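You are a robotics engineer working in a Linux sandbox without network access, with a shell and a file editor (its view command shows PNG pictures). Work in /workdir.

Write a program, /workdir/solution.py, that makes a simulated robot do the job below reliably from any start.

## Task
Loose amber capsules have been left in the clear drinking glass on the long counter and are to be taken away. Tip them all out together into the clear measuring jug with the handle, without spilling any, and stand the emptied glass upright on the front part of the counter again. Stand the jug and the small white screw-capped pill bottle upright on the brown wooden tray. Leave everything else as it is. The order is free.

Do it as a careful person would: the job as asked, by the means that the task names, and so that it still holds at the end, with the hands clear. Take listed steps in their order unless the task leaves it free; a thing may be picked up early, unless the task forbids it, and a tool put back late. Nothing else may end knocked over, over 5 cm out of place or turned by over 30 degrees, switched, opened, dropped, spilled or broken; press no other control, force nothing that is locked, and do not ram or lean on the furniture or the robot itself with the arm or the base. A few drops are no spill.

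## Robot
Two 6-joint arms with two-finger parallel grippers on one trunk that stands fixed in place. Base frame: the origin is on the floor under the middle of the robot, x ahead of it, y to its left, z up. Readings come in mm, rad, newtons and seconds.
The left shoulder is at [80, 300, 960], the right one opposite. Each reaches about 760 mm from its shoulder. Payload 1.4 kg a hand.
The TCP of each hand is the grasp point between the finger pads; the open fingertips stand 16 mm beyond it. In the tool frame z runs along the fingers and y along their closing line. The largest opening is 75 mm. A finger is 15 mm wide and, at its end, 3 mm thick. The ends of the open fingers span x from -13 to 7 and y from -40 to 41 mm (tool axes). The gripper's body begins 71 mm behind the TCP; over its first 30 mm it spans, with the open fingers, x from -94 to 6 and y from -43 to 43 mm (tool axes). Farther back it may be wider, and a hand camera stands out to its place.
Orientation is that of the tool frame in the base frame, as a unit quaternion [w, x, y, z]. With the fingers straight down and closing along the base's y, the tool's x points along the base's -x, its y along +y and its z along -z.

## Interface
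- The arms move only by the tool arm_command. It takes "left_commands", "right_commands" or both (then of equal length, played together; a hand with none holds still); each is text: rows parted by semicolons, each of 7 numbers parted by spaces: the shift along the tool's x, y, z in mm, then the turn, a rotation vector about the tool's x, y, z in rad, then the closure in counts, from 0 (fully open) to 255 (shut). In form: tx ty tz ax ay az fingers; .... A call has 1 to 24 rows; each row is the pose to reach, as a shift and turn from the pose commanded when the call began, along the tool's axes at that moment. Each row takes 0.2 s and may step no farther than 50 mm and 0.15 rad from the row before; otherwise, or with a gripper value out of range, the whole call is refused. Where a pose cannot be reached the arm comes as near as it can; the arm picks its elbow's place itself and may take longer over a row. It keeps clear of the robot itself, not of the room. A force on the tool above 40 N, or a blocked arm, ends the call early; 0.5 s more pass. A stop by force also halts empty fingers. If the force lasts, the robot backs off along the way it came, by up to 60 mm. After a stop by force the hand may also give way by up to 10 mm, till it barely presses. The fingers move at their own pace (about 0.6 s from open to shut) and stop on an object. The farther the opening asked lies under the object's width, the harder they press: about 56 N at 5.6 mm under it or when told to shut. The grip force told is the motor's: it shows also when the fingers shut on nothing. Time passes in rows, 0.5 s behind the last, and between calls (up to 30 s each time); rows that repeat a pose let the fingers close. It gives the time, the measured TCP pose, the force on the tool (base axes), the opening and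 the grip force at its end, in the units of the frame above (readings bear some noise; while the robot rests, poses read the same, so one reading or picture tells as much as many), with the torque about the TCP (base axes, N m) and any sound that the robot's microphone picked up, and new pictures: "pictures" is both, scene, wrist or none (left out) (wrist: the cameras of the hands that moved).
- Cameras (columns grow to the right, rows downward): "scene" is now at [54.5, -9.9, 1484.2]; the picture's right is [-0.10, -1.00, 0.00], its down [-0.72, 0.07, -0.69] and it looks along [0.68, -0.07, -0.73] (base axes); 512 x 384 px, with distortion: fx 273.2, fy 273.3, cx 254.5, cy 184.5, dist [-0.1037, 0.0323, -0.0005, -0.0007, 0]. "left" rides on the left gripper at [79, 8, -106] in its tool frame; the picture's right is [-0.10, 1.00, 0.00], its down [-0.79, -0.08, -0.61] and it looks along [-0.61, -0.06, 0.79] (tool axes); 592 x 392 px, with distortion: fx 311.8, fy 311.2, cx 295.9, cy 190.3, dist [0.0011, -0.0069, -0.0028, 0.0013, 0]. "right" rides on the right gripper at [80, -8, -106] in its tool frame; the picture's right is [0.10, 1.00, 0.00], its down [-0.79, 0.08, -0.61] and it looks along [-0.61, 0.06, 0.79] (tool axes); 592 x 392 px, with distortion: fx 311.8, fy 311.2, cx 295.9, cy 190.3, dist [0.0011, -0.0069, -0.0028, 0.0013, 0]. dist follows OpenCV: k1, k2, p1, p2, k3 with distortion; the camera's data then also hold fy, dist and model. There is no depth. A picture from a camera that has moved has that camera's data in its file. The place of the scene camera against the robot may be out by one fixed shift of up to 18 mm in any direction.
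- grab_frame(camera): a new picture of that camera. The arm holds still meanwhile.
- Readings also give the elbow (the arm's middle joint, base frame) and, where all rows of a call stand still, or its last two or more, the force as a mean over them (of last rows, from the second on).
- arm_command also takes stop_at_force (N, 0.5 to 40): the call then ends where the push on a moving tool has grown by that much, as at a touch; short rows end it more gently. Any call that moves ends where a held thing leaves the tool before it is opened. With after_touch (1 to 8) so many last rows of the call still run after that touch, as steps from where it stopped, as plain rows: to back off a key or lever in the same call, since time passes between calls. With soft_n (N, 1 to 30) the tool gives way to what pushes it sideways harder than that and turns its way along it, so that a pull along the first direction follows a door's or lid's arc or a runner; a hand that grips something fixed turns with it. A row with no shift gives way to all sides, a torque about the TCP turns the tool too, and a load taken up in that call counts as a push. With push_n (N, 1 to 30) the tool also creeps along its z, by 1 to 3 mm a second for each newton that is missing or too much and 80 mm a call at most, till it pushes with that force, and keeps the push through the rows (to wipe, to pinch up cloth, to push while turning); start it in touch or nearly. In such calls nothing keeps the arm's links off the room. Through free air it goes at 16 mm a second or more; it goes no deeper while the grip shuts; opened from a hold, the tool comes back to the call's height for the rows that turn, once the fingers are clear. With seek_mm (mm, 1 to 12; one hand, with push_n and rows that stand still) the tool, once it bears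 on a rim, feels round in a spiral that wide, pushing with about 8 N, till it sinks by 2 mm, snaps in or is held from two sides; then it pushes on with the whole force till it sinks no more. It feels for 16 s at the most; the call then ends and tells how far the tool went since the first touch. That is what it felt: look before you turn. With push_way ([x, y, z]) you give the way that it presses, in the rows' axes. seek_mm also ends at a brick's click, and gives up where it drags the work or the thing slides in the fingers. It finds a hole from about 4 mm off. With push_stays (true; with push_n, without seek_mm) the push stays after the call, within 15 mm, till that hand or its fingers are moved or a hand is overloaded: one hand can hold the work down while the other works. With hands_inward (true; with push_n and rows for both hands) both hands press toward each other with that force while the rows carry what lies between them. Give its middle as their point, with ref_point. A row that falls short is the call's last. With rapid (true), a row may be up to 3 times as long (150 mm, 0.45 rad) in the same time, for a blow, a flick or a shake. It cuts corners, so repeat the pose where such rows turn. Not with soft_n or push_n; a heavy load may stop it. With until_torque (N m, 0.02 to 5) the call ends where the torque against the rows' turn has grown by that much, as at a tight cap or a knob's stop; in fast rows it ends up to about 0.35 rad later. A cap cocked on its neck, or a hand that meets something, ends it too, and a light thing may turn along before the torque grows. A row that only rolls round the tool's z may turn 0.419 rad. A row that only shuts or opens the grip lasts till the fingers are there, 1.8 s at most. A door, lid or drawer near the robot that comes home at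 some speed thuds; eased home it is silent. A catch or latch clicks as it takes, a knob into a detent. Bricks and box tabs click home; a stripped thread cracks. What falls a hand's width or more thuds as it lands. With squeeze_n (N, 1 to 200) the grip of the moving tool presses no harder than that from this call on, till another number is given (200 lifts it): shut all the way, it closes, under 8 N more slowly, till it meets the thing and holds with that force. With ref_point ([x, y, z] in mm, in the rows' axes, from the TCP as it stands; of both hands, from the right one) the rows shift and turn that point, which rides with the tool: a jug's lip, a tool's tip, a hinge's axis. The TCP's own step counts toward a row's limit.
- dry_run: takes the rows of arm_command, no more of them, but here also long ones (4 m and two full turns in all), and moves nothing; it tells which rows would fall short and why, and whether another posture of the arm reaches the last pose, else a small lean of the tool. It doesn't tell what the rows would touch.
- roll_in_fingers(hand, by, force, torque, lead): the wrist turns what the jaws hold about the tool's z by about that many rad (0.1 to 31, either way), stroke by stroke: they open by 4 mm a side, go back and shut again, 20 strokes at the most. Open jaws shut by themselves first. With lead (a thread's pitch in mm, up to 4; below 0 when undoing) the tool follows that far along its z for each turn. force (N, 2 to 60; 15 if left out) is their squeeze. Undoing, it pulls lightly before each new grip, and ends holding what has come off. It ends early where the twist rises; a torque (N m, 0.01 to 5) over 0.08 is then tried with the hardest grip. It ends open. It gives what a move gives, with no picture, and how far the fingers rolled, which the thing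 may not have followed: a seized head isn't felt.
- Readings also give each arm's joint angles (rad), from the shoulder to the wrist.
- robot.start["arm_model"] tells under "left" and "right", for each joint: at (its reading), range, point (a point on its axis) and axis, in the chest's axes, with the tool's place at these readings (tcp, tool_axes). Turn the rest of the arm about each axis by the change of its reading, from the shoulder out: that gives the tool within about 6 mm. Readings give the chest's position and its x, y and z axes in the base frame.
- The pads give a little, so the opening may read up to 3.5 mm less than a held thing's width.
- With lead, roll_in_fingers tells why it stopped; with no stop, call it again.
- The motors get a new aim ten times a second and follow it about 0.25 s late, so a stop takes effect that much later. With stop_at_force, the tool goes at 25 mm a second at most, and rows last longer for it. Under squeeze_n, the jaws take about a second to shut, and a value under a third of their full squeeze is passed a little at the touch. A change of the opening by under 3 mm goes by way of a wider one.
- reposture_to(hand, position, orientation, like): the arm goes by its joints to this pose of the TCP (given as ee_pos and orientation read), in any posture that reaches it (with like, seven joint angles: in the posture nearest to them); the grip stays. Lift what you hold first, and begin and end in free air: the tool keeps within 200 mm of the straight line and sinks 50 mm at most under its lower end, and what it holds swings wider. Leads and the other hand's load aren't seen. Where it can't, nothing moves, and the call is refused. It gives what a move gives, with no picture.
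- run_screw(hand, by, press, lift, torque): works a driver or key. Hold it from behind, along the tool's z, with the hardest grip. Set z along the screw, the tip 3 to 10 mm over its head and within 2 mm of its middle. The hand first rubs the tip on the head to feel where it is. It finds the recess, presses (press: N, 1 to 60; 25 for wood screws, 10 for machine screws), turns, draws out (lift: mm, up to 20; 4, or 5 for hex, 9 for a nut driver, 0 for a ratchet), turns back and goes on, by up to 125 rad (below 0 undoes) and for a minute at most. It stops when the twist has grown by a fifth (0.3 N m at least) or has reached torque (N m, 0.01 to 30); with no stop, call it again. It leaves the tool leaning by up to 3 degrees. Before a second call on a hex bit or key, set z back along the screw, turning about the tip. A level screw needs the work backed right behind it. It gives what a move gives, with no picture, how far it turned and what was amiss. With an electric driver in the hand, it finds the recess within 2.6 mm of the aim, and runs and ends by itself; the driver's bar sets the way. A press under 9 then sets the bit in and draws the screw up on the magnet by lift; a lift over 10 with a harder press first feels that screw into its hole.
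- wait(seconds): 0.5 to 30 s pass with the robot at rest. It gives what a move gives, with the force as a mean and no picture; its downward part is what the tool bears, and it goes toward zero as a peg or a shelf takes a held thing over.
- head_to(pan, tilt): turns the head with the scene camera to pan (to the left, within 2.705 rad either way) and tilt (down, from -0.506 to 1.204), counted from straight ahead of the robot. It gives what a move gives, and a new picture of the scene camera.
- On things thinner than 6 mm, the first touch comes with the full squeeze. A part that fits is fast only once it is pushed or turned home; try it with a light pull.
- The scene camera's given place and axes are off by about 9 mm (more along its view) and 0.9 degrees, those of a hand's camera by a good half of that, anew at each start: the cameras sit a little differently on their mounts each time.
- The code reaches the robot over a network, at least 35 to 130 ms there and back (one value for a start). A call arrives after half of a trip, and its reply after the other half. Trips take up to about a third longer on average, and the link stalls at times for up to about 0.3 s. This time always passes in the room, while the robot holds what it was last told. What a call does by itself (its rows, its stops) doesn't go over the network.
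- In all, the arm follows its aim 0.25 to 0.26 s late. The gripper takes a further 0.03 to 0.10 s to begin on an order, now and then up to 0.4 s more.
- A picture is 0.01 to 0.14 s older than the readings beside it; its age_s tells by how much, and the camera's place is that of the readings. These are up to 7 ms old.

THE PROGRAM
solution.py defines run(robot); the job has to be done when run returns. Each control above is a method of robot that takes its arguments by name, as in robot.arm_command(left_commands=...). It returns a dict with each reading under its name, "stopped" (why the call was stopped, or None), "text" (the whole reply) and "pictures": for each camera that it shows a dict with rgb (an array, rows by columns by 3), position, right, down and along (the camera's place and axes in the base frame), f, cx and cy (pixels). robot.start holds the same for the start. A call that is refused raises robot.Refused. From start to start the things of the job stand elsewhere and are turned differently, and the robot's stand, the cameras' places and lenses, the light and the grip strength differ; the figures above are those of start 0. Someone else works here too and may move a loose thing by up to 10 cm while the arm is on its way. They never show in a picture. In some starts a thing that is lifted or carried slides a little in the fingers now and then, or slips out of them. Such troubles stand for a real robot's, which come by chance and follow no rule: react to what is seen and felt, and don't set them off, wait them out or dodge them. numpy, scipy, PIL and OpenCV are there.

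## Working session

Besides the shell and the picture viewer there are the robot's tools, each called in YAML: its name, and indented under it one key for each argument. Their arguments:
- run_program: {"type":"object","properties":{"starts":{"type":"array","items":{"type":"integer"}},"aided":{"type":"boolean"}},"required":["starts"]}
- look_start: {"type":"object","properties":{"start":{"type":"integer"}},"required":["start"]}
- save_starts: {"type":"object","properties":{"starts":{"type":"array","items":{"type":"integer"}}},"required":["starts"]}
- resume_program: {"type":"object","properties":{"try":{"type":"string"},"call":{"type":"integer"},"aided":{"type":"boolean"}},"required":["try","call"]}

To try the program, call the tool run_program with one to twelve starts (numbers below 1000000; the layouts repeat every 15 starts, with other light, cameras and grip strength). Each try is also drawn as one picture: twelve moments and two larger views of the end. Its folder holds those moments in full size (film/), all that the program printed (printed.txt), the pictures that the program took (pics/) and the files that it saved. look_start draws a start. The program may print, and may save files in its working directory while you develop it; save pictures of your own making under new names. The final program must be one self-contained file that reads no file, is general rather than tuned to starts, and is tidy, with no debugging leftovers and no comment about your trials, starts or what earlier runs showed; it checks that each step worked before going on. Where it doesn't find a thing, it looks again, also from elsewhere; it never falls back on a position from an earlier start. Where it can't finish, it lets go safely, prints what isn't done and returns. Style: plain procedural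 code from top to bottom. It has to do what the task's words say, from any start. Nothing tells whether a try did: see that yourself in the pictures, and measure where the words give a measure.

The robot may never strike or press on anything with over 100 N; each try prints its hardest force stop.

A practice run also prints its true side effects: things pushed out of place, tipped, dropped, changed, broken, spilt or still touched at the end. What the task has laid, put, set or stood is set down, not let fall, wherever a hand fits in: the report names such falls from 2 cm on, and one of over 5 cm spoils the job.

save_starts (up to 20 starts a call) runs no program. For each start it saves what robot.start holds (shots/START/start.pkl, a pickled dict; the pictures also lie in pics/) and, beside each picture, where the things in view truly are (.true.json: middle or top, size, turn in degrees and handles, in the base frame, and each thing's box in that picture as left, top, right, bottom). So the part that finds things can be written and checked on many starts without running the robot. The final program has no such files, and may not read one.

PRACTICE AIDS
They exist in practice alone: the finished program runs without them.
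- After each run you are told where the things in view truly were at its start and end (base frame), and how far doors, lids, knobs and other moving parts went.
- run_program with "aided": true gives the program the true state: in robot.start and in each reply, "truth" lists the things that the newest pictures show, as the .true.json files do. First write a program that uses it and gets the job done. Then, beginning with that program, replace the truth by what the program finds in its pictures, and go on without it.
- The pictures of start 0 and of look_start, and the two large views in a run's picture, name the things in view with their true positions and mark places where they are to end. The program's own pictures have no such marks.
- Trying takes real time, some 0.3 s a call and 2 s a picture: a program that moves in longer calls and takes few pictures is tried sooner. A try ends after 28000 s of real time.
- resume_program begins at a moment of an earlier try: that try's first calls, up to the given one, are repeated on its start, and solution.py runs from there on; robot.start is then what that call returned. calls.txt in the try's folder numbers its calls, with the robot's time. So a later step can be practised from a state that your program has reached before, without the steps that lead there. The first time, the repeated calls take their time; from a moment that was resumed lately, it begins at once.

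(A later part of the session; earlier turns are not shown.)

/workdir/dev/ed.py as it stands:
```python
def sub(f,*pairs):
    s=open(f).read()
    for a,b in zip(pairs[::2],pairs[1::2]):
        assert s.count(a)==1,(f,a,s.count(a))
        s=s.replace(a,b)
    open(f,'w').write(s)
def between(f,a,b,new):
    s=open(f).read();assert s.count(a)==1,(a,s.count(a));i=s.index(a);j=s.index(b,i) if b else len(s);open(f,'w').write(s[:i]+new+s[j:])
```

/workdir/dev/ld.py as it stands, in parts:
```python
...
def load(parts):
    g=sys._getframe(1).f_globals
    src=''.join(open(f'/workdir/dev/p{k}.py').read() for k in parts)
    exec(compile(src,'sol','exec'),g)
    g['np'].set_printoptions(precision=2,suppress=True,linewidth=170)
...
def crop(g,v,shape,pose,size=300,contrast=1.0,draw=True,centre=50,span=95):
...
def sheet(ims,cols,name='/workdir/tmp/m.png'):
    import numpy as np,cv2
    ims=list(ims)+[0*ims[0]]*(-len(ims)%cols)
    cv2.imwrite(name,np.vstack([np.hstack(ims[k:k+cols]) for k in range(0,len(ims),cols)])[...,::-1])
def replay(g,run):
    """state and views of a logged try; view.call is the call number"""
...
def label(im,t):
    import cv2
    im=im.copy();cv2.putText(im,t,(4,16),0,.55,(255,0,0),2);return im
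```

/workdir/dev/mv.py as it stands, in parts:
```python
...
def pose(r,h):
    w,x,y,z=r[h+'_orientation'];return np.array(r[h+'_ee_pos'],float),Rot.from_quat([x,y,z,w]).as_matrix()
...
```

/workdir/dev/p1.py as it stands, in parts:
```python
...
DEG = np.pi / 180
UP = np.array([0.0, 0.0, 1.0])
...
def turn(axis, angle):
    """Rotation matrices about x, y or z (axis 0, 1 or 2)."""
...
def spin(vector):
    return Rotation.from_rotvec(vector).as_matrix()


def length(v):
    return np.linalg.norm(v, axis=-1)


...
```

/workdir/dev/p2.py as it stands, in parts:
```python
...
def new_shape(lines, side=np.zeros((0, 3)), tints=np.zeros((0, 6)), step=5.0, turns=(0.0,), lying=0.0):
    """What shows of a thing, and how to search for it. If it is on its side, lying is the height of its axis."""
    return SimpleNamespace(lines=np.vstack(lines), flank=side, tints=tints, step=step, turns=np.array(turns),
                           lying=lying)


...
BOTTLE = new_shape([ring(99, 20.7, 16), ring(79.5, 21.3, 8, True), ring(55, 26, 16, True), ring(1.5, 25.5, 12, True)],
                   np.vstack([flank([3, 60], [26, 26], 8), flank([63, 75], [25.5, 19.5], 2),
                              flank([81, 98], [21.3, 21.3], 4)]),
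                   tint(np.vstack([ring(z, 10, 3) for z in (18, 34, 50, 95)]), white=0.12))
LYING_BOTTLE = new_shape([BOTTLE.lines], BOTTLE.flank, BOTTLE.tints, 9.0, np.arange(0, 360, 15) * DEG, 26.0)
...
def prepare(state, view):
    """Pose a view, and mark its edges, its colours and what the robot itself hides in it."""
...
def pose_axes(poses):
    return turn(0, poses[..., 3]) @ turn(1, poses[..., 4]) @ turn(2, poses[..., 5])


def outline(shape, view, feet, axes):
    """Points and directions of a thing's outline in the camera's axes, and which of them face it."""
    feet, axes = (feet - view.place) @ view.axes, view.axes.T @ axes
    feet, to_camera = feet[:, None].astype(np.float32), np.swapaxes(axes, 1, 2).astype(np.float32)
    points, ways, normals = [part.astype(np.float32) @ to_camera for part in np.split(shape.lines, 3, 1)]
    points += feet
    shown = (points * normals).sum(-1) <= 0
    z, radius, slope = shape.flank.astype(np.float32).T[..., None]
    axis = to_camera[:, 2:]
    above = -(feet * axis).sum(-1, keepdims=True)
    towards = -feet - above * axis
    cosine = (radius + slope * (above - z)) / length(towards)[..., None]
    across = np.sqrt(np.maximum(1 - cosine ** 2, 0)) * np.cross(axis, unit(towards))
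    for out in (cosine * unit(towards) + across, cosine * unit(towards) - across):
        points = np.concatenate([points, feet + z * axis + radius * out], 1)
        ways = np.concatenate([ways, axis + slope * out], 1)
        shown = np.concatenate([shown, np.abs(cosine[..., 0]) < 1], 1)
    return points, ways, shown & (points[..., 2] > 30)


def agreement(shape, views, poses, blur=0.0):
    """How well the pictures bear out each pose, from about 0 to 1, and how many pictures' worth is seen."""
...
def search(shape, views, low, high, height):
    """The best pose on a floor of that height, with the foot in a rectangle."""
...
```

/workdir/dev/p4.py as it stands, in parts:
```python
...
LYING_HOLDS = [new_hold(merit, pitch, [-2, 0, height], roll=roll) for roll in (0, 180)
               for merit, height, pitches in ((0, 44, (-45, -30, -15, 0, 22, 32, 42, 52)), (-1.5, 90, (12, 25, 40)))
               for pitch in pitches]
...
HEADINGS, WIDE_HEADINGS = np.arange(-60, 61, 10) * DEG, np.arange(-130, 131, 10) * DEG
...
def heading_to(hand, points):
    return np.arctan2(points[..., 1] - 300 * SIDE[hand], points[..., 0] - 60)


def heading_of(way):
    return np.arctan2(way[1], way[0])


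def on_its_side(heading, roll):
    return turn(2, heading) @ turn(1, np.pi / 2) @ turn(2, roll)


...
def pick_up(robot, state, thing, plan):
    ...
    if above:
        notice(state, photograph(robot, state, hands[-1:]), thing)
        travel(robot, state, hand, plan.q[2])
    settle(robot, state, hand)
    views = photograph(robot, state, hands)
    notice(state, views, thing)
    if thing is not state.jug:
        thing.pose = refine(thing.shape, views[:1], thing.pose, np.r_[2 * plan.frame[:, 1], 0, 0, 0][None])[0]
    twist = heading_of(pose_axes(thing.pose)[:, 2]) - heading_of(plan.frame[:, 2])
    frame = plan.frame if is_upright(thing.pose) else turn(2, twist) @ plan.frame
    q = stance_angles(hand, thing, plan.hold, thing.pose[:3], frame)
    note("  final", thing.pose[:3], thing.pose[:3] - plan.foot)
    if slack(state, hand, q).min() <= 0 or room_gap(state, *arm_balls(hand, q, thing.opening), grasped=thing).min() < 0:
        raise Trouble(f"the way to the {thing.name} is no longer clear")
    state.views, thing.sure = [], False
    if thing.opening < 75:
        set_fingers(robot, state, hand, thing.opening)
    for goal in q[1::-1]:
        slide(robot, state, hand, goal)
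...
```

```bash
cd /workdir/dev; grep -n "" ../runs/015_start408/notes.txt | awk -F'#' '{split($2,a," "); if (a[1]>=161 && a[1]<=215) print}' | cut -c1-170 | head -120; python3 - <<'E'
import pickle
st,log,T=pickle.load(open('/workdir/runs/015_start408/log.pkl','rb'))
for k in range(182,200):
    r=log[k-1][2]
    print(k,log[k-1][0],r.get('stopped'),r.get('right_opening'),r.get('right_ee_pos'),[ (t['centre'],t['size'],t['tilt'],t['foot_top_z']) for t in r.get('truth') or [] if 'pill' in t['name']])
E
```

```text
130:#161     lag [ 5.4 -3.6 13.3] -2.61 [-0.60 -0.20 3.20]
131:#162   down [535.5  48.3 858.6] [ 5.3 -4.1 -2.3] [2.50 -1.40 -0.50]
132:#167      other [-0.4 -0.   0.5] 0.46 1.00
133:#167      other [79.1  4.8 26.8] 0.29 1.00
134:#167    bottle [ 0.1 -4.1 -1. ] 0.46 1.00
135:#169      other [-0.4 -0.   0.6] 0.46 2.00
136:#169      other [ 3.3 72.9 27.3] 0.22 2.00
137:#169    bottle [ 1.2 -0.  -1.1] 0.46 2.00
138:#169 found bottle [542.1  40.1 856.5] -40.39
139:#169 pick bottle right [0.8 0.6 0. ] [35.2 37.2  1.8 -8.  -0.  -0. ] 14.27
140:#174    bottle [0.6 3.2 1.8] 0.41 1.00
141:#177    bottle [ 1.4 -2.1 -0.5] 0.32 2.00
142:#177      other [0.3 0.3 0.4] 0.20 1.02
143:#177    glass [ 2.4 -2.7 -1.3] 0.20 1.02
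144:#177   final [544.2  41.1 857.8] [2.  1.1 1.3]
145:#178   miss [-0.5  0.9 -2.8]
146:#180   miss [ 0.2 -0.2 -0.2]
147:#181   width 49.70 56.00
148:#182   width 49.70 lift miss [-1.3  0.5 -3.3]
149:#184 hold bottle [-2.7  0.  -0.1] [-1.3  1.2] 0.25 0.26
150:#184 put bottle right [ 585.1 -369.3  865.3] [ 1.  -0.1  0. ] [ -7.5  24.7  19.6 -13.3   0.   -0. ] 15.00
151:#186 STOP time_s: 398.6
173:#186 TROUBLE stopped in row 8 (right hand): the held thing left the tool; the commanded pose is now the measured one
174:#190      other [-1.  -6.5  1.4] 0.74 0.77
175:#190    tray [-0.9 -1.  -2.2] 0.77 0.78
176:#192      other [-0.4 -4.   0.8] 0.73 1.73
177:#192    tray [-1.4  0.2  1.3] 0.73 1.73
178:#192 found tray [ 580.4 -264.5  857.4] 91.69
179:#192      other [-0.  -0.1  0.6] 0.23 1.13
180:#192    jug [ 1.2 -5.3 -0.4] 0.22 1.14
181:#194      other [-0.  -0.3  1.6] 0.19 2.13
182:#194    jug [-0.2  0.3 -1.3] 0.20 2.14
183:#194 handle 138.00 0.17 0.08
184:#194 found jug [ 583.8 -166.1  862.6] 138.00
185:#194      other [-0.  -0.4 -0.4] 0.16 1.04
186:#194      other [29.2 77.4 25.3] 0.20 1.00
187:#194    bottle [-8.7  9.4  0.9] 0.17 1.04
188:#196      other [ 0.5 12.5  1. ] 0.14 1.81
189:#196      other [28.4 76.7 27.1] 0.15 1.89
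190:#196    bottle [ 1.3  2.5 -1.4] 0.15 2.00
191:#196 found bottle [487.2  -0.7 858.1] -42.16
192:#196      other [-3.8 -1.   2. ] 0.18 0.98
193:#196    glass [ 2.9 -2.6 -3.3] 0.19 1.02
194:#198      other [-2.5  2.4  3.5] 0.21 1.90
195:#198    glass [-0.2  0.2 -0. ] 0.21 2.02
196:#198 found glass [577.4 206.4 855. ] 1.33
197:#198 pick bottle right [0.8 0.6 0. ] [35.  25.7 14.5 -2.2 -0.  -0. ] 14.31
198:#202      other [-3.6  4.5  1.1] 0.21 0.46
199:#202    jug [-2.3  6.7  1.8] 0.19 0.44
200:#202      other [-19.6   3.7   0.4] 0.16 1.00
201:#202      other [  4.9 -56.3  27.8] 0.23 1.00
202:#202    bottle [  4.9 -48.5  27.2] 0.23 1.00
203:#202    glass [-2.8 -0.3  2.8] 0.27 0.52
204:#202 TROUBLE the bottle isn't seen where it was
205:#202      other [-22.5  62.5 -26.7] 0.16 1.00
206:#202      other [10.7 56.  -0. ] 0.26 0.64
207:#202    bottle [-2.  -2.4 -0.6] 0.25 1.00
208:#204      other [ -9.   65.9 -25.6] 0.16 2.00
209:#204      other [87.2 35.1 -0.2] 0.13 2.00
210:#204    bottle [0.1 0.1 0.2] 0.14 2.00
211:#204 found bottle [490.2 -51.5 884.9] -42.16
212:#204 pick bottle left [ 0.  0. -1.] [ -19.8   54.8  -27.7   54.3  -41.3 -102.9] -1.61
213:#212      other [  9.5  49.2 -27.5] 0.25 1.83
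214:#212      other [  99.2 -130.7   27.1] 0.26 0.19
215:#212    bottle [ -4.3  56.1 -27.5] 0.25 1.83
216:#212 TROUBLE the bottle isn't seen where it was
217:#212      other [-0.1  0.2  1.1] 0.25 1.83
218:#212      other [ 122.8 -107.    29.1] 0.19 0.81
219:#212    bottle [ 0.2 -0.2 -1.2] 0.25 1.84
220:#212 found bottle [486.1   4.4 856.2] -42.16
221:#212 pick bottle right [0.8 0.6 0. ] [35.5 29.9  3.4 12.7  0.  -0. ] 13.72
222:#215      other [-3.   3.2 -0.2] 0.20 0.46
223:#215    jug [-0.6  6.7  2.6] 0.18 0.44
224:#215      other [ -7.  -34.4   0.6] 0.16 0.75
225:#215      other [18.3 -1.2 27. ] 0.26 0.57
226:#215    bottle [17.5 -0.9 28.8] 0.26 0.57
227:#215    glass [-3.6  0.4  3.6] 0.26 0.51
228:#215 TROUBLE the bottle isn't seen where it was
229:#215      other [-35.4   6.6 -27.1] 0.16 1.00
230:#215      other [ 0.3 -0.4 -0.4] 0.26 0.57
231:#215    bottle [-0.2  0.3  0.2] 0.26 0.59
182 arm_command None 49.7 [539.8, 60.1, 959.1] [([540.0, 54.0, 947.0], [52.0, 52.0, 96.0], 0, [899.0, 996.0])]
183 grab_frame None None None [([540.0, 54.0, 947.0], [52.0, 52.0, 96.0], 0, [899.0, 996.0])]
184 grab_frame None None None [([540.0, 54.0, 947.0], [52.0, 52.0, 96.0], 0, [899.0, 996.0])]
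185 arm_command None 49.8 [506.7, 33.6, 1065.1] [([505.0, 28.0, 1047.0], [52.0, 52.0, 96.0], 7, [996.0, 1098.0])]
186 arm_command stopped in row 8 (right hand): the held thing left the tool; the commanded pose is now the measured one 0.0 [489.5, 2.1, 1150.4] [([489.0, 25.0, 911.0], [52.0, 52.0, 96.0], 29, [854.0, 968.0])]
187 arm_command None 75.0 [489.2, 2.9, 1150.4] [([489.0, 24.0, 911.0], [52.0, 52.0, 96.0], 29, [855.0, 968.0])]
188 arm_command None 75.0 [437.2, -33.0, 1202.9] [([489.0, 24.0, 911.0], [52.0, 52.0, 96.0], 29, [855.0, 968.0])]
189 arm_command None 75.0 [450.7, -280.4, 997.9] [([489.0, 24.0, 911.0], [52.0, 52.0, 96.0], 29, [855.0, 968.0])]
190 grab_frame None None None [([489.0, 24.0, 911.0], [52.0, 52.0, 96.0], 29, [855.0, 968.0])]
191 arm_command None 75.0 [419.3, -152.3, 1122.5] [([489.0, 24.0, 911.0], [52.0, 52.0, 96.0], 29, [855.0, 968.0])]
192 grab_frame None None None [([489.0, 24.0, 911.0], [52.0, 52.0, 96.0], 29, [855.0, 968.0])]
193 arm_command None 75.0 [419.2, -152.3, 1122.6] [([489.0, 24.0, 911.0], [52.0, 52.0, 96.0], 29, [855.0, 968.0])]
194 grab_frame None None None [([489.0, 24.0, 911.0], [52.0, 52.0, 96.0], 29, [855.0, 968.0])]
195 arm_command None 75.0 [419.0, -152.2, 1122.7] [([489.0, 24.0, 911.0], [52.0, 52.0, 96.0], 29, [855.0, 968.0])]
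196 grab_frame None None None [([489.0, 24.0, 911.0], [52.0, 52.0, 96.0], 29, [855.0, 968.0])]
197 arm_command None 75.0 [418.9, -152.1, 1122.9] [([489.0, 24.0, 911.0], [52.0, 52.0, 96.0], 29, [855.0, 968.0])]
198 grab_frame None None None [([489.0, 24.0, 911.0], [52.0, 52.0, 96.0], 29, [855.0, 968.0])]
199 arm_command None 75.0 [425.1, -115.3, 1054.9] [([489.0, 24.0, 911.0], [52.0, 52.0, 96.0], 29, [855.0, 968.0])]
```

```bash
cd /workdir/dev; python3 - <<'E'
import pickle,glob,re,numpy as np
np.set_printoptions(precision=2,suppress=True,linewidth=170)
for d in sorted(glob.glob('../runs/01[0-5]_start*')+glob.glob('../runs/00[89]_start*')):
    try: N=open(d+'/notes.txt').read()
    except Exception: continue
    if 'left the tool' in N or "isn't in the fingers" in N or '012_' in d:
        try: st,log,T=pickle.load(open(d+'/log.pkl','rb'))
        except Exception as e: print(d,e);continue
        out=[]
        for nm in('pill bottle','measuring jug','tooth glass'):
            seq=[(k+1,t['tilt'],t['foot_top_z'][0]) for k,(n,kw,r) in enumerate(log) for t in r.get('truth') or [] if t['name']==nm and n=='grab_frame' and t['foot_top_z'][0]<872]
            out.append((nm[:4],sorted({s[1] for s in seq if s[1]>3})))
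        sl=[k+1 for k,(n,kw,r) in enumerate(log) if 'left the tool' in (r.get('stopped') or '')]
        hs=[[(t['name'][:4],t['foot_top_z'][0]-860) for t in log[k-2][2].get('truth') or [] if t['name'] in('pill bottle','measuring jug','tooth glass') and t['foot_top_z'][0]>880] for k in sl]
        print(d[8:],out,sl,hs)
S={}
for d in sorted(glob.glob('../runs/01[035]_start*')):
    if d[-3:] in('408','404','114','113'): continue
    for l in open(d+'/notes.txt'):
        m=re.match(r'#\d+    (bottle|jug|glass|tray) \[.*\] (\S+) (\S+)',l)
        if m: S.setdefault(m[1],[]).append((float(m[2]),float(m[3])))
for k,v in S.items():
    v=np.array(v)
    for lo,hi in((0.4,.8),(.8,1.3),(1.3,99)):
        s=v[(v[:,1]>=lo)&(v[:,1]<hi),0];print(k,lo,len(s),np.percentile(s,[0,1,3,10,50,90]))
E
```

```text
010_start114 [('pill', [90]), ('meas', []), ('toot', [])] [166] [[('pill', 42.0)]]
012_start120 [('pill', [30, 90]), ('meas', []), ('toot', [])] [] []
012_start122 [('pill', [28, 90]), ('meas', []), ('toot', [])] [] []
012_start124 [('pill', [30, 90]), ('meas', []), ('toot', [])] [] []
012_start126 [('pill', [28, 29, 90]), ('meas', []), ('toot', [])] [] []
012_start127 [('pill', [29, 90]), ('meas', []), ('toot', [])] [] []
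012_start131 [('pill', [90, 91]), ('meas', []), ('toot', [])] [193] [[]]
013_start208 [('pill', []), ('meas', []), ('toot', [])] [95] [[('meas', 39.0)]]
015_start402 [('pill', [90]), ('meas', []), ('toot', [])] [191] [[('pill', 41.0)]]
015_start408 [('pill', [29]), ('meas', []), ('toot', [])] [186] [[('pill', 136.0)]]
tray 0.4 68 [0.33 0.34 0.35 0.41 0.54 0.66]
tray 0.8 86 [0.43 0.45 0.47 0.49 0.62 0.71]
tray 1.3 72 [0.55 0.55 0.56 0.59 0.71 0.76]
jug 0.4 47 [0.09 0.1  0.11 0.14 0.18 0.31]
jug 0.8 153 [0.05 0.1  0.13 0.17 0.24 0.3 ]
jug 1.3 272 [0.13 0.15 0.17 0.18 0.22 0.29]
bottle 0.4 33 [0.16 0.16 0.17 0.18 0.25 0.31]
bottle 0.8 156 [0.19 0.23 0.24 0.27 0.38 0.44]
bottle 1.3 170 [0.18 0.23 0.26 0.29 0.36 0.41]
glass 0.4 36 [0.14 0.14 0.15 0.17 0.24 0.29]
glass 0.8 149 [0.08 0.11 0.14 0.2  0.3  0.51]
glass 1.3 164 [0.15 0.17 0.19 0.22 0.29 0.46]
```

```bash
cd /workdir/dev; grep -n "lying\|LYING\|is_upright" p?.py
```

```text
p2.py:35:def new_shape(lines, side=np.zeros((0, 3)), tints=np.zeros((0, 6)), step=5.0, turns=(0.0,), lying=0.0):
p2.py:36:    """What shows of a thing, and how to search for it. If it is on its side, lying is the height of its axis."""
p2.py:38:                           lying=lying)
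p2.py:54:LYING_BOTTLE = new_shape([BOTTLE.lines], BOTTLE.flank, BOTTLE.tints, 9.0, np.arange(0, 360, 15) * DEG, 26.0)
p2.py:177:    turns = [across / 70, 0] if shape.lying else [0, across / 200 * (len(shape.turns) > 1)]
p2.py:185:    angles = [0 * x + np.pi / 2, yaw, 0 * x] if shape.lying else [0 * x, 0 * x, yaw]
p2.py:186:    poses = np.stack([x, y, 0 * x + height + shape.lying, *angles], -1).reshape(-1, 6)
p4.py:23:LYING_HOLDS = [new_hold(merit, pitch, [-2, 0, height], roll=roll) for roll in (0, 180)
p4.py:182:def is_upright(pose):
p4.py:189:    shape = thing.shape if is_upright(thing.pose) else LYING_BOTTLE
p4.py:190:    start = np.r_[thing.pose[:2], height + shape.lying, thing.pose[3:]]
p4.py:197:        for shape in [thing.shape] + [LYING_BOTTLE] * (thing is state.bottle):
p4.py:310:    if is_upright(thing.pose):
p4.py:336:    feet = spots[k, :3] + LYING_BOTTLE.lying * UP - 50 * frames[..., 2]
p4.py:401:    if not is_upright(pose):
p4.py:437:    if thing is not state.jug and is_upright(thing.pose):
p4.py:451:    frame = plan.frame if is_upright(thing.pose) else turn(2, twist) @ plan.frame
p4.py:661:    return is_upright(thing.pose) and inside.min() > thing.shape.flank[0, 1] - 5
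p4.py:698:        for hold in thing.holds if is_upright(thing.pose) else LYING_HOLDS:
```

```bash
cd /workdir/dev; python3 - <<'E'
from ed import *
sub('p2.py',
'''step=5.0, turns=(0.0,), lying=0.0):
    """What shows of a thing, and how to search for it. If it is on its side, lying is the height of its axis."""''',
'''step=5.0, turns=(0.0,), lean=0.0, rise=0.0):
    """What shows of a thing, and how to search for it. A fallen one leans, and the middle of its foot has risen."""''',
'lying=lying)','lean=lean, rise=rise)',
'LYING_BOTTLE = new_shape([BOTTLE.lines], BOTTLE.flank, BOTTLE.tints, 9.0, np.arange(0, 360, 15) * DEG, 26.0)',
'''LEANING_BOTTLE, LYING_BOTTLE = (
    new_shape([BOTTLE.lines], BOTTLE.flank, BOTTLE.tints, 9.0, np.arange(step / 2, 360, step) * DEG, lean * DEG, rise)
    for step, lean, rise in ((24, 29, 9.0), (15, 90, 26.0)))''',
'''    turns = [across / 70, 0] if shape.lying else [0, across / 200 * (len(shape.turns) > 1)]
    steps = np.diag([across, across, up, 0, *turns])
''','''    swing = across / 70 * (shape.lean > 0)
    twist = across / 200 * (shape.lean == 0 and len(shape.turns) > 1)
    steps = np.diag([across, across, up, swing * (shape is not LYING_BOTTLE), swing, twist])
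''',
'''    angles = [0 * x + np.pi / 2, yaw, 0 * x] if shape.lying else [0 * x, 0 * x, yaw]
    poses = np.stack([x, y, 0 * x + height + shape.lying, *angles], -1).reshape(-1, 6)
''','''    axis = turn(2, yaw) @ turn(1, shape.lean) @ UP
    leans = np.arctan2(-axis[..., 1], axis[..., 2]), np.arcsin(axis[..., 0])
    poses = np.stack([x, y, 0 * x + height + shape.rise, *leans, yaw], -1).reshape(-1, 6)
''',
'''def outline(shape''','''def lean_of(pose):
    return np.arccos(pose_axes(pose)[2, 2])


def outline(shape''')
sub('p4.py',
'''def is_upright(pose):
    return pose_axes(pose)[2, 2] > 0.9
''','''def is_upright(pose):
    return lean_of(pose) < 18 * DEG


def is_lying(pose):
    return lean_of(pose) > 60 * DEG
''',
'''    shape = thing.shape if is_upright(thing.pose) else LYING_BOTTLE
    start = np.r_[thing.pose[:2], height + shape.lying, thing.pose[3:]]
''','''    shapes = [thing.shape] + [LEANING_BOTTLE, LYING_BOTTLE] * (thing is state.bottle)
    shape = min(shapes, key=lambda shape: abs(shape.lean - lean_of(thing.pose)))
    start = np.r_[thing.pose[:2], height + shape.rise, thing.pose[3:]]
''',
'for shape in [thing.shape] + [LYING_BOTTLE] * (thing is state.bottle):','for shape in shapes:',
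'''    if is_upright(thing.pose):
        frames = turn(2, heading_to(hand, thing.pose) + HEADINGS)
    else:
        frames = on_its_side(heading_of(pose_axes(thing.pose)[:, 2]), HEADINGS / 2)
''','''    if is_lying(thing.pose):
        frames = on_its_side(heading_of(pose_axes(thing.pose)[:, 2]), HEADINGS / 2)
    else:
        frames = pose_axes(np.r_[thing.pose[:5], 0]) @ turn(2, heading_to(hand, thing.pose) + HEADINGS)
''',
'LYING_BOTTLE.lying * UP','LYING_BOTTLE.rise * UP',
'''    twist = heading_of(pose_axes(thing.pose)[:, 2]) - heading_of(plan.frame[:, 2])
    frame = plan.frame if is_upright(thing.pose) else turn(2, twist) @ plan.frame
''','''    frame = spin(np.cross(plan.frame[:, 2], pose_axes(thing.pose)[:, 2])) @ plan.frame
''',
'for hold in thing.holds if is_upright(thing.pose) else LYING_HOLDS:','for hold in LYING_HOLDS if is_lying(thing.pose) else thing.holds:')
E
cat > t55.py <<'E'
# three bottle hypotheses against truth: RUN [every]
from ld import *
load('1234')
for run in sys.argv[1].split(','):
    S,V,log=replay(globals(),run)
    ims=[];last=None;group=[]
    groups=[]
    for v in V[14:]:
        t=[t for t in log[v.call-1][2].get('truth') or [] if 'pill' in t['name']]
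        if not t or t[0]['foot_top_z'][0]>872: continue
        t=t[0];key=(t['tilt']//15,)+tuple(np.round(np.array(t['centre'][:2])/15))
        if key!=last: groups.append((t,[]))
        last=key;groups[-1][1].append(v)
    for t,W in groups:
        if len(sys.argv)>2 and not int(sys.argv[2])<=t['tilt']<=int(sys.argv[3]): continue
        c=np.array(t['centre'][:2]);W=[prepare(S,v) for v in W[:8]]
        W=[v for v in W if agreement(BOTTLE,[v],np.r_[c,860,0,0,0][None])[1][0]>.5]
        sets=[[v] for v in W[:3]]+[W[k:k+2] for k in range(0,min(len(W)-1,4),2)]
        for U in sets:
            out=[];t0=time.time();F=[]
            for sh in (BOTTLE,LEANING_BOTTLE,LYING_BOTTLE):
                f=search(sh,U,c-125,c+125,S.counter[2]);m=f[0][:3]+48*pose_axes(f[0])[:,2];F.append(f)
                out.append('%.2f/%.1f d%3.0f l%2.0f z%2.0f'%(f[1],f[2],length(m[:2]-c),lean_of(f[0])/DEG,f[0][2]-S.counter[2]))
            print(run[-3:],'tilt %2d'%t['tilt'],[v.call for v in U],' | '.join(out),'%.0fs'%(time.time()-t0),flush=True)
            if len(U)==2: ims+=[label(crop(globals(),v,BOTTLE,max(F,key=lambda f:f[1])[0],200),str(v.call)) for v in U]
    if ims: sheet(ims,6,f'/workdir/tmp/m{run[-3:]}.png')
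E
timeout 560 python3 t55.py 015_start408,012_start120,012_start122 20 40 > /tmp/o1 2>&1 & timeout 560 python3 t55.py 012_start124,012_start126,012_start127 20 40 > /tmp/o2 2>&1; wait; cat /tmp/o1 /tmp/o2
```

```text
408 tilt 29 [190] 0.18/0.8 d 28 l 0 z 1 | 0.38/0.7 d 15 l29 z 9 | 0.31/0.4 d117 l90 z25 2s
408 tilt 29 [196] 0.19/0.5 d120 l 0 z-1 | 0.43/1.0 d  9 l28 z 9 | 0.22/0.9 d 35 l90 z26 1s
408 tilt 29 [202] 0.16/1.0 d 26 l 0 z-1 | 0.42/1.0 d  9 l29 z 9 | 0.27/0.6 d 67 l90 z27 1s
408 tilt 29 [190, 196] 0.17/0.5 d120 l 0 z-1 | 0.38/1.6 d  9 l28 z 9 | 0.17/1.9 d 16 l90 z25 2s
408 tilt 29 [202, 204] 0.16/2.0 d 27 l 0 z-0 | 0.38/2.0 d 11 l29 z 9 | 0.13/2.0 d 37 l90 z26 2s
408 tilt 29 [211] 0.33/1.0 d 16 l 0 z-1 | 0.42/1.0 d 12 l29 z 8 | 0.21/1.0 d 20 l90 z26 1s
408 tilt 29 [212] 0.23/0.5 d 18 l 0 z-0 | 0.41/1.0 d 14 l28 z 9 | 0.22/0.5 d 28 l90 z26 1s
408 tilt 29 [211, 212] 0.25/1.8 d 16 l 0 z-1 | 0.34/1.9 d 15 l28 z10 | 0.17/0.9 d135 l90 z26 2s
408 tilt 29 [215] 0.16/1.0 d 24 l 0 z-0 | 0.41/1.0 d  7 l29 z10 | 0.26/0.6 d 68 l90 z26 1s
408 tilt 29 [217] 0.23/1.0 d  7 l 0 z-1 | 0.43/1.0 d 10 l29 z10 | 0.19/1.0 d 23 l90 z26 1s
408 tilt 29 [229] 0.17/0.6 d 13 l 0 z 0 | 0.39/0.6 d 16 l30 z 8 | 0.25/0.2 d 42 l90 z26 1s
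408 tilt 29 [215, 217] 0.19/2.0 d  8 l 0 z-0 | 0.41/2.0 d 11 l28 z 8 | 0.20/2.0 d 30 l90 z26 2s
408 tilt 29 [229, 233] 0.19/1.6 d 15 l 0 z-2 | 0.34/1.6 d  9 l33 z 8 | 0.20/1.8 d 27 l90 z27 2s
120 tilt 30 [48] 0.19/1.0 d 42 l 0 z-0 | 0.33/1.0 d 43 l30 z 9 | 0.25/1.0 d 22 l90 z27 1s
120 tilt 30 [50] 0.31/1.0 d 26 l 0 z 0 | 0.44/1.0 d 17 l28 z 9 | 0.24/1.0 d 24 l90 z27 2s
120 tilt 30 [52] 0.16/1.0 d  9 l 0 z 0 | 0.36/1.0 d 38 l31 z 9 | 0.22/1.0 d 12 l90 z26 2s
120 tilt 30 [48, 50] 0.23/2.0 d 21 l 0 z-0 | 0.40/2.0 d 16 l29 z10 | 0.20/1.9 d 23 l90 z26 2s
122 tilt 28 [41] 0.20/1.0 d  8 l 0 z-0 | 0.44/1.0 d 15 l28 z 9 | 0.20/0.9 d 29 l90 z27 1s
122 tilt 28 [43] 0.21/1.0 d 28 l 0 z-0 | 0.45/1.0 d 19 l31 z 9 | 0.30/1.0 d 11 l90 z26 1s
122 tilt 28 [41, 43] 0.19/2.0 d 20 l 0 z-2 | 0.42/2.0 d 15 l28 z 8 | 0.20/2.0 d 11 l90 z27 3s
124 tilt 30 [38] 0.22/1.0 d 23 l 0 z-0 | 0.37/1.0 d 28 l29 z10 | 0.28/1.0 d 50 l90 z26 2s
124 tilt 30 [40] 0.35/1.0 d 49 l 0 z 0 | 0.38/1.0 d 19 l30 z 8 | 0.21/1.0 d 30 l90 z26 1s
124 tilt 30 [42] 0.28/0.5 d113 l 0 z-1 | 0.47/1.0 d 18 l29 z 9 | 0.26/1.0 d 31 l90 z25 2s
124 tilt 30 [38, 40] 0.23/2.0 d 23 l 0 z-0 | 0.40/2.0 d 17 l31 z 8 | 0.19/2.0 d 17 l90 z26 3s
126 tilt 28 [38] 0.19/1.0 d 26 l 0 z-1 | 0.25/1.0 d134 l29 z 9 | 0.28/1.0 d 18 l90 z26 1s
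126 tilt 28 [40] 0.26/1.0 d 33 l 0 z-0 | 0.47/1.0 d  6 l32 z 9 | 0.29/1.0 d 15 l90 z27 1s
126 tilt 28 [46] 0.17/0.3 d108 l 0 z 1 | 0.33/0.5 d 59 l30 z 9 | 0.28/1.0 d 31 l90 z26 1s
126 tilt 28 [38, 40] 0.20/2.0 d  6 l 0 z 0 | 0.38/2.0 d  6 l32 z 8 | 0.20/2.0 d 15 l90 z27 2s
126 tilt 28 [46, 49] 0.19/2.0 d 22 l 0 z-0 | 0.44/1.9 d  5 l30 z 8 | 0.20/2.0 d 19 l90 z26 2s
126 tilt 29 [135] 0.20/1.0 d  6 l 0 z-0 | 0.37/1.0 d 37 l31 z 9 | 0.24/1.0 d 27 l90 z27 2s
126 tilt 29 [137] 0.29/1.0 d  7 l 0 z 0 | 0.45/1.0 d  6 l28 z 9 | 0.23/1.0 d 10 l90 z27 2s
126 tilt 29 [139] 0.30/1.0 d 13 l 0 z-0 | 0.43/1.0 d  6 l28 z 8 | 0.28/1.0 d 26 l90 z26 2s
126 tilt 29 [135, 137] 0.23/2.0 d  7 l 0 z 1 | 0.44/2.0 d  6 l29 z 8 | 0.20/2.0 d 12 l90 z26 3s
126 tilt 29 [139, 150] 0.27/1.9 d 13 l 0 z 1 | 0.34/1.9 d  1 l32 z10 | 0.21/2.0 d 26 l90 z26 3s
127 tilt 29 [48] 0.25/1.0 d 17 l 0 z 0 | 0.41/1.0 d 32 l25 z 9 | 0.29/1.0 d 29 l90 z26 1s
127 tilt 29 [50] 0.30/1.0 d 18 l 0 z-0 | 0.39/1.0 d 54 l31 z 9 | 0.30/1.0 d 24 l90 z26 1s
127 tilt 29 [52] 0.37/1.0 d 16 l 0 z 0 | 0.45/1.0 d 18 l33 z 9 | 0.24/0.7 d 41 l90 z26 2s
127 tilt 29 [48, 50] 0.25/2.0 d 18 l 0 z-1 | 0.42/2.0 d 18 l31 z 8 | 0.20/2.0 d 22 l90 z26 3s
```

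```bash
cd /workdir/dev; grep -c LEANING p2.py p4.py; timeout 500 python3 t55.py 015_start402,012_start120,012_start131 80 100 > /tmp/o1 2>&1 & cd /workdir/dev; timeout 500 python3 t55.py 015_start403,015_start405,015_start409,015_start411 0 5 > /tmp/o2 2>&1; wait; cat /tmp/o1 | head -40; cat /tmp/o2 | head -60
```

```text
p2.py:1
p4.py:1
402 tilt 90 [209] 0.24/1.0 d 44 l 0 z-0 | 0.32/1.0 d 57 l27 z 9 | 0.39/1.0 d 15 l90 z26 1s
402 tilt 90 [211] 0.16/0.5 d 10 l 0 z 1 | 0.29/1.0 d 71 l32 z 9 | 0.41/1.0 d 13 l90 z26 2s
402 tilt 90 [209, 211] 0.19/1.8 d 40 l 0 z-1 | 0.23/2.0 d 57 l27 z 8 | 0.38/2.0 d 13 l90 z24 3s
120 tilt 90 [60] 0.20/1.0 d 46 l 0 z 1 | 0.35/1.0 d 42 l26 z 9 | 0.38/1.0 d 18 l90 z26 1s
120 tilt 90 [62] 0.25/1.0 d 55 l 0 z 0 | 0.30/1.0 d 53 l27 z 9 | 0.40/1.0 d 21 l90 z26 1s
120 tilt 90 [66] 0.29/0.8 d 33 l 0 z 0 | 0.29/0.9 d 22 l23 z 9 | 0.41/0.4 d 41 l90 z26 2s
120 tilt 90 [60, 62] 0.23/1.0 d161 l 0 z 0 | 0.22/2.0 d 22 l28 z 8 | 0.33/2.0 d 20 l90 z28 3s
120 tilt 90 [66, 67] 0.26/1.0 d 55 l 0 z-1 | 0.34/1.0 d 61 l28 z 9 | 0.32/1.8 d 24 l90 z24 3s
131 tilt 90 [38] 0.19/1.0 d 46 l 0 z 0 | 0.29/1.0 d 51 l24 z 9 | 0.38/1.0 d 14 l90 z26 2s
131 tilt 90 [40] 0.27/0.7 d 85 l 0 z-0 | 0.28/0.7 d 91 l27 z 9 | 0.41/1.0 d 16 l90 z26 2s
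131 tilt 90 [44] 0.23/0.5 d 26 l 0 z 1 | 0.29/0.8 d 23 l31 z10 | 0.40/0.8 d 16 l90 z26 2s
131 tilt 90 [38, 40] 0.17/2.0 d 26 l 0 z-0 | 0.24/2.0 d 27 l30 z 9 | 0.38/2.0 d 15 l90 z28 3s
131 tilt 90 [44, 45] 0.15/1.5 d 25 l 0 z-1 | 0.29/1.0 d 71 l36 z 9 | 0.27/1.8 d 16 l90 z27 3s
131 tilt 91 [70] 0.18/0.3 d124 l 0 z-0 | 0.38/1.0 d 64 l32 z 9 | 0.39/0.8 d 15 l90 z26 2s
131 tilt 91 [72] 0.17/1.0 d 15 l 0 z-0 | 0.30/1.0 d 43 l35 z 9 | 0.45/1.0 d 11 l90 z26 1s
131 tilt 91 [77] 0.19/1.0 d 22 l 0 z-0 | 0.25/1.0 d 50 l32 z 9 | 0.44/1.0 d 13 l90 z26 1s
131 tilt 91 [70, 72] 0.15/2.0 d 36 l 0 z 0 | 0.25/1.7 d 63 l32 z 9 | 0.37/1.8 d 11 l90 z26 3s
131 tilt 90 [119] 0.25/0.9 d 29 l 0 z 0 | 0.34/1.0 d 59 l31 z 9 | 0.37/1.0 d 14 l90 z26 1s
131 tilt 90 [121] 0.29/1.0 d 32 l 0 z 0 | 0.34/1.0 d 21 l23 z 9 | 0.41/1.0 d 16 l90 z26 1s
131 tilt 90 [125] 0.20/0.5 d 31 l 0 z-1 | 0.24/0.8 d 17 l37 z10 | 0.39/0.4 d 26 l90 z27 1s
131 tilt 90 [119, 121] 0.23/1.5 d 32 l 0 z-0 | 0.26/0.8 d 85 l27 z 9 | 0.31/1.9 d 16 l90 z25 3s
131 tilt 90 [125, 126] 0.16/1.6 d 23 l 0 z-1 | 0.20/1.0 d133 l31 z 9 | 0.37/1.8 d 15 l90 z26 3s
131 tilt 90 [150] 0.18/1.0 d 32 l 0 z 0 | 0.34/1.0 d 32 l30 z 9 | 0.38/1.0 d 14 l90 z27 2s
131 tilt 90 [152] 0.29/1.0 d 48 l 0 z-0 | 0.34/0.8 d 10 l27 z 9 | 0.38/0.9 d 13 l90 z26 2s
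131 tilt 90 [158] 0.25/1.0 d 28 l 0 z 1 | 0.26/1.0 d  8 l28 z 9 | 0.46/1.0 d 14 l90 z27 2s
131 tilt 90 [150, 152] 0.19/2.0 d 32 l 0 z-0 | 0.30/1.6 d 42 l33 z 9 | 0.36/1.9 d 12 l90 z24 3s
131 tilt 90 [158, 159] 0.18/1.8 d 17 l 0 z-0 | 0.23/0.7 d143 l26 z 9 | 0.43/1.9 d 14 l90 z26 3s
131 tilt 90 [260] 0.16/1.0 d 42 l 0 z 0 | 0.36/1.0 d 53 l32 z 9 | 0.45/0.9 d 17 l90 z26 2s
131 tilt 90 [262] 0.36/0.8 d 75 l 0 z-0 | 0.38/0.6 d 68 l23 z 9 | 0.27/1.0 d  2 l90 z25 2s
131 tilt 90 [269] 0.20/0.8 d147 l 0 z-1 | 0.17/0.9 d 81 l26 z 9 | 0.24/0.3 d 36 l90 z26 2s
131 tilt 90 [260, 262] 0.22/1.4 d 75 l 0 z-0 | 0.29/1.2 d 67 l22 z 8 | 0.39/1.8 d 15 l90 z26 3s
131 tilt 90 [269, 270] 0.15/1.5 d 35 l 0 z 0 | 0.22/1.6 d 35 l39 z 9 | 0.34/1.7 d 14 l90 z26 3s
131 tilt 91 [292] 0.18/0.3 d121 l 0 z-1 | 0.43/1.0 d 64 l31 z 9 | 0.37/1.0 d 13 l90 z26 2s
131 tilt 91 [294] 0.19/1.0 d 36 l 0 z 1 | 0.38/1.0 d 37 l28 z 9 | 0.40/1.0 d 12 l90 z26 2s
131 tilt 91 [298] 0.20/1.0 d 26 l 0 z 0 | 0.33/1.0 d 50 l33 z 9 | 0.41/1.0 d 12 l90 z26 2s
131 tilt 91 [292, 294] 0.16/2.0 d 32 l 0 z 1 | 0.31/1.8 d 33 l31 z10 | 0.39/2.0 d 12 l90 z26 3s
403 tilt  0 [27] 0.43/1.0 d 18 l 0 z 0 | 0.39/1.0 d 45 l28 z 9 | 0.29/1.0 d 21 l90 z26 1s
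403 tilt  0 [33] 0.43/1.0 d 17 l 0 z 2 | 0.34/1.0 d 27 l28 z 9 | 0.24/1.0 d 44 l90 z26 1s
403 tilt  0 [35] 0.22/0.7 d148 l 0 z-0 | 0.17/0.6 d 18 l31 z10 | 0.22/0.5 d118 l90 z26 2s
403 tilt  0 [27, 33] 0.44/2.0 d 17 l 0 z 1 | 0.30/2.0 d 31 l28 z 9 | 0.20/2.0 d 41 l90 z27 3s
403 tilt  0 [35, 36] 0.34/1.4 d 21 l 0 z-0 | 0.27/1.4 d 26 l24 z 9 | 0.23/1.2 d 45 l90 z26 3s
403 tilt  0 [163] 0.35/1.0 d 19 l 0 z 1 | 0.32/1.0 d 24 l31 z10 | 0.23/1.0 d 42 l90 z26 2s
403 tilt  0 [166] 0.35/1.0 d 11 l 0 z 0 | 0.35/1.0 d 21 l21 z 9 | 0.22/0.5 d 33 l90 z26 2s
403 tilt  0 [168] 0.39/0.9 d 15 l 0 z 1 | 0.36/1.0 d 25 l29 z 9 | 0.24/1.0 d 42 l90 z26 2s
403 tilt  0 [163, 166] 0.28/2.0 d 13 l 0 z 1 | 0.24/2.0 d 13 l20 z10 | 0.21/1.5 d 32 l90 z26 3s
405 tilt  0 [27] 0.44/0.5 d 14 l 0 z-0 | 0.43/0.8 d 15 l26 z 9 | 0.20/0.3 d 24 l90 z26 1s
405 tilt  0 [36] 0.31/0.8 d 17 l 0 z 1 | 0.30/0.8 d 18 l33 z 9 | 0.26/1.0 d 47 l90 z25 1s
405 tilt  0 [27, 36] 0.34/1.3 d 16 l 0 z 2 | 0.28/1.3 d 24 l25 z 9 | 0.24/0.9 d 28 l90 z25 3s
405 tilt  0 [163] 0.39/1.0 d  9 l 0 z 2 | 0.41/1.0 d 22 l29 z 9 | 0.28/0.5 d183 l90 z27 1s
405 tilt  0 [165] 0.35/1.0 d  9 l 0 z 1 | 0.36/1.0 d 22 l26 z 9 | 0.19/1.0 d 31 l90 z26 1s
405 tilt  0 [168] 0.47/0.7 d 16 l 0 z 1 | 0.33/0.7 d 29 l27 z 8 | 0.29/0.4 d142 l90 z26 2s
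405 tilt  0 [163, 165] 0.39/2.0 d  9 l 0 z 2 | 0.29/2.0 d 28 l27 z 8 | 0.17/2.0 d 41 l90 z25 3s
405 tilt  0 [168, 170] 0.40/1.5 d 13 l 0 z 3 | 0.29/1.7 d 26 l23 z 9 | 0.23/1.0 d 70 l90 z26 3s
409 tilt  0 [27] 0.46/1.0 d 18 l 0 z-0 | 0.39/1.0 d 30 l26 z 9 | 0.25/1.0 d 21 l90 z26 1s
409 tilt  0 [160] 0.36/1.0 d 11 l 0 z 0 | 0.33/0.9 d 49 l33 z 9 | 0.20/0.6 d105 l90 z27 2s
409 tilt  0 [162] 0.42/1.0 d 12 l 0 z 0 | 0.38/1.0 d 28 l30 z 9 | 0.29/0.3 d214 l90 z27 2s
409 tilt  0 [167] 0.34/1.0 d 10 l 0 z-0 | 0.31/1.0 d 47 l33 z 9 | 0.20/0.9 d 80 l90 z26 1s
409 tilt  0 [160, 162] 0.32/1.9 d 13 l 0 z 2 | 0.28/1.7 d 28 l30 z 9 | 0.17/2.0 d 23 l90 z27 3s
409 tilt  0 [167, 169] 0.32/2.0 d 10 l 0 z-0 | 0.19/1.7 d 19 l29 z 8 | 0.16/2.0 d 32 l90 z27 3s
409 tilt  0 [197] 0.33/1.0 d 10 l 0 z 1 | 0.35/1.0 d141 l33 z 9 | 0.22/1.0 d187 l90 z26 2s
409 tilt  0 [200] 0.38/1.0 d 13 l 0 z 2 | 0.40/1.0 d 12 l30 z 9 | 0.24/0.6 d219 l90 z26 2s
409 tilt  0 [202] 0.41/0.9 d  8 l 0 z 0 | 0.37/1.0 d 22 l27 z 9 | 0.28/1.0 d212 l90 z26 2s
409 tilt  0 [197, 200] 0.31/2.0 d  7 l 0 z 2 | 0.25/1.9 d141 l33 z 9 | 0.23/1.2 d218 l90 z27 3s
409 tilt  0 [202, 204] 0.40/1.9 d  9 l 0 z 1 | 0.29/2.0 d 11 l23 z 8 | 0.24/1.8 d213 l90 z26 3s
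411 tilt  0 [27] 0.44/1.0 d 11 l 0 z-0 | 0.39/1.0 d 32 l29 z 9 | 0.29/1.0 d  3 l90 z26 2s
411 tilt  0 [36] 0.28/0.6 d 21 l 0 z-1 | 0.29/0.6 d 24 l23 z 9 | 0.20/0.4 d 84 l90 z26 2s
411 tilt  0 [27, 36] 0.40/1.5 d 10 l 0 z-2 | 0.30/1.5 d  2 l25 z 9 | 0.26/1.3 d  3 l90 z27 3s
411 tilt  0 [196] 0.39/1.0 d  6 l 0 z-0 | 0.32/1.0 d 35 l28 z 9 | 0.27/1.0 d 24 l90 z26 2s
411 tilt  0 [199] 0.42/1.0 d  8 l 0 z-0 | 0.36/1.0 d 25 l31 z 9 | 0.27/1.0 d 22 l90 z26 2s
411 tilt  0 [204] 0.40/1.0 d  7 l 0 z-0 | 0.40/1.0 d 29 l30 z10 | 0.28/1.0 d 22 l90 z26 2s
411 tilt  0 [196, 199] 0.42/2.0 d  8 l 0 z 2 | 0.24/2.0 d 19 l25 z 9 | 0.19/2.0 d 11 l90 z26 3s
411 tilt  0 [204, 206] 0.35/2.0 d  8 l 0 z 1 | 0.24/1.8 d 30 l28 z 9 | 0.12/0.5 d142 l90 z26 3s
411 tilt  0 [234] 0.37/1.0 d  5 l 0 z 1 | 0.38/1.0 d  3 l29 z 9 | 0.27/0.6 d 21 l90 z26 2s
411 tilt  0 [236] 0.35/1.0 d  6 l 0 z 1 | 0.37/1.0 d 25 l26 z 9 | 0.24/1.0 d 23 l90 z26 2s
411 tilt  0 [238] 0.36/1.0 d  5 l 0 z 2 | 0.33/1.0 d 30 l27 z 9 | 0.16/0.3 d200 l90 z26 1s
411 tilt  0 [234, 236] 0.38/2.0 d  5 l 0 z 2 | 0.30/2.0 d  3 l28 z 9 | 0.23/1.0 d171 l90 z27 3s
411 tilt  0 [238, 240] 0.34/1.7 d  6 l 0 z 2 | 0.29/1.1 d 40 l34 z 9 | 0.17/1.1 d 31 l90 z26 3s
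```

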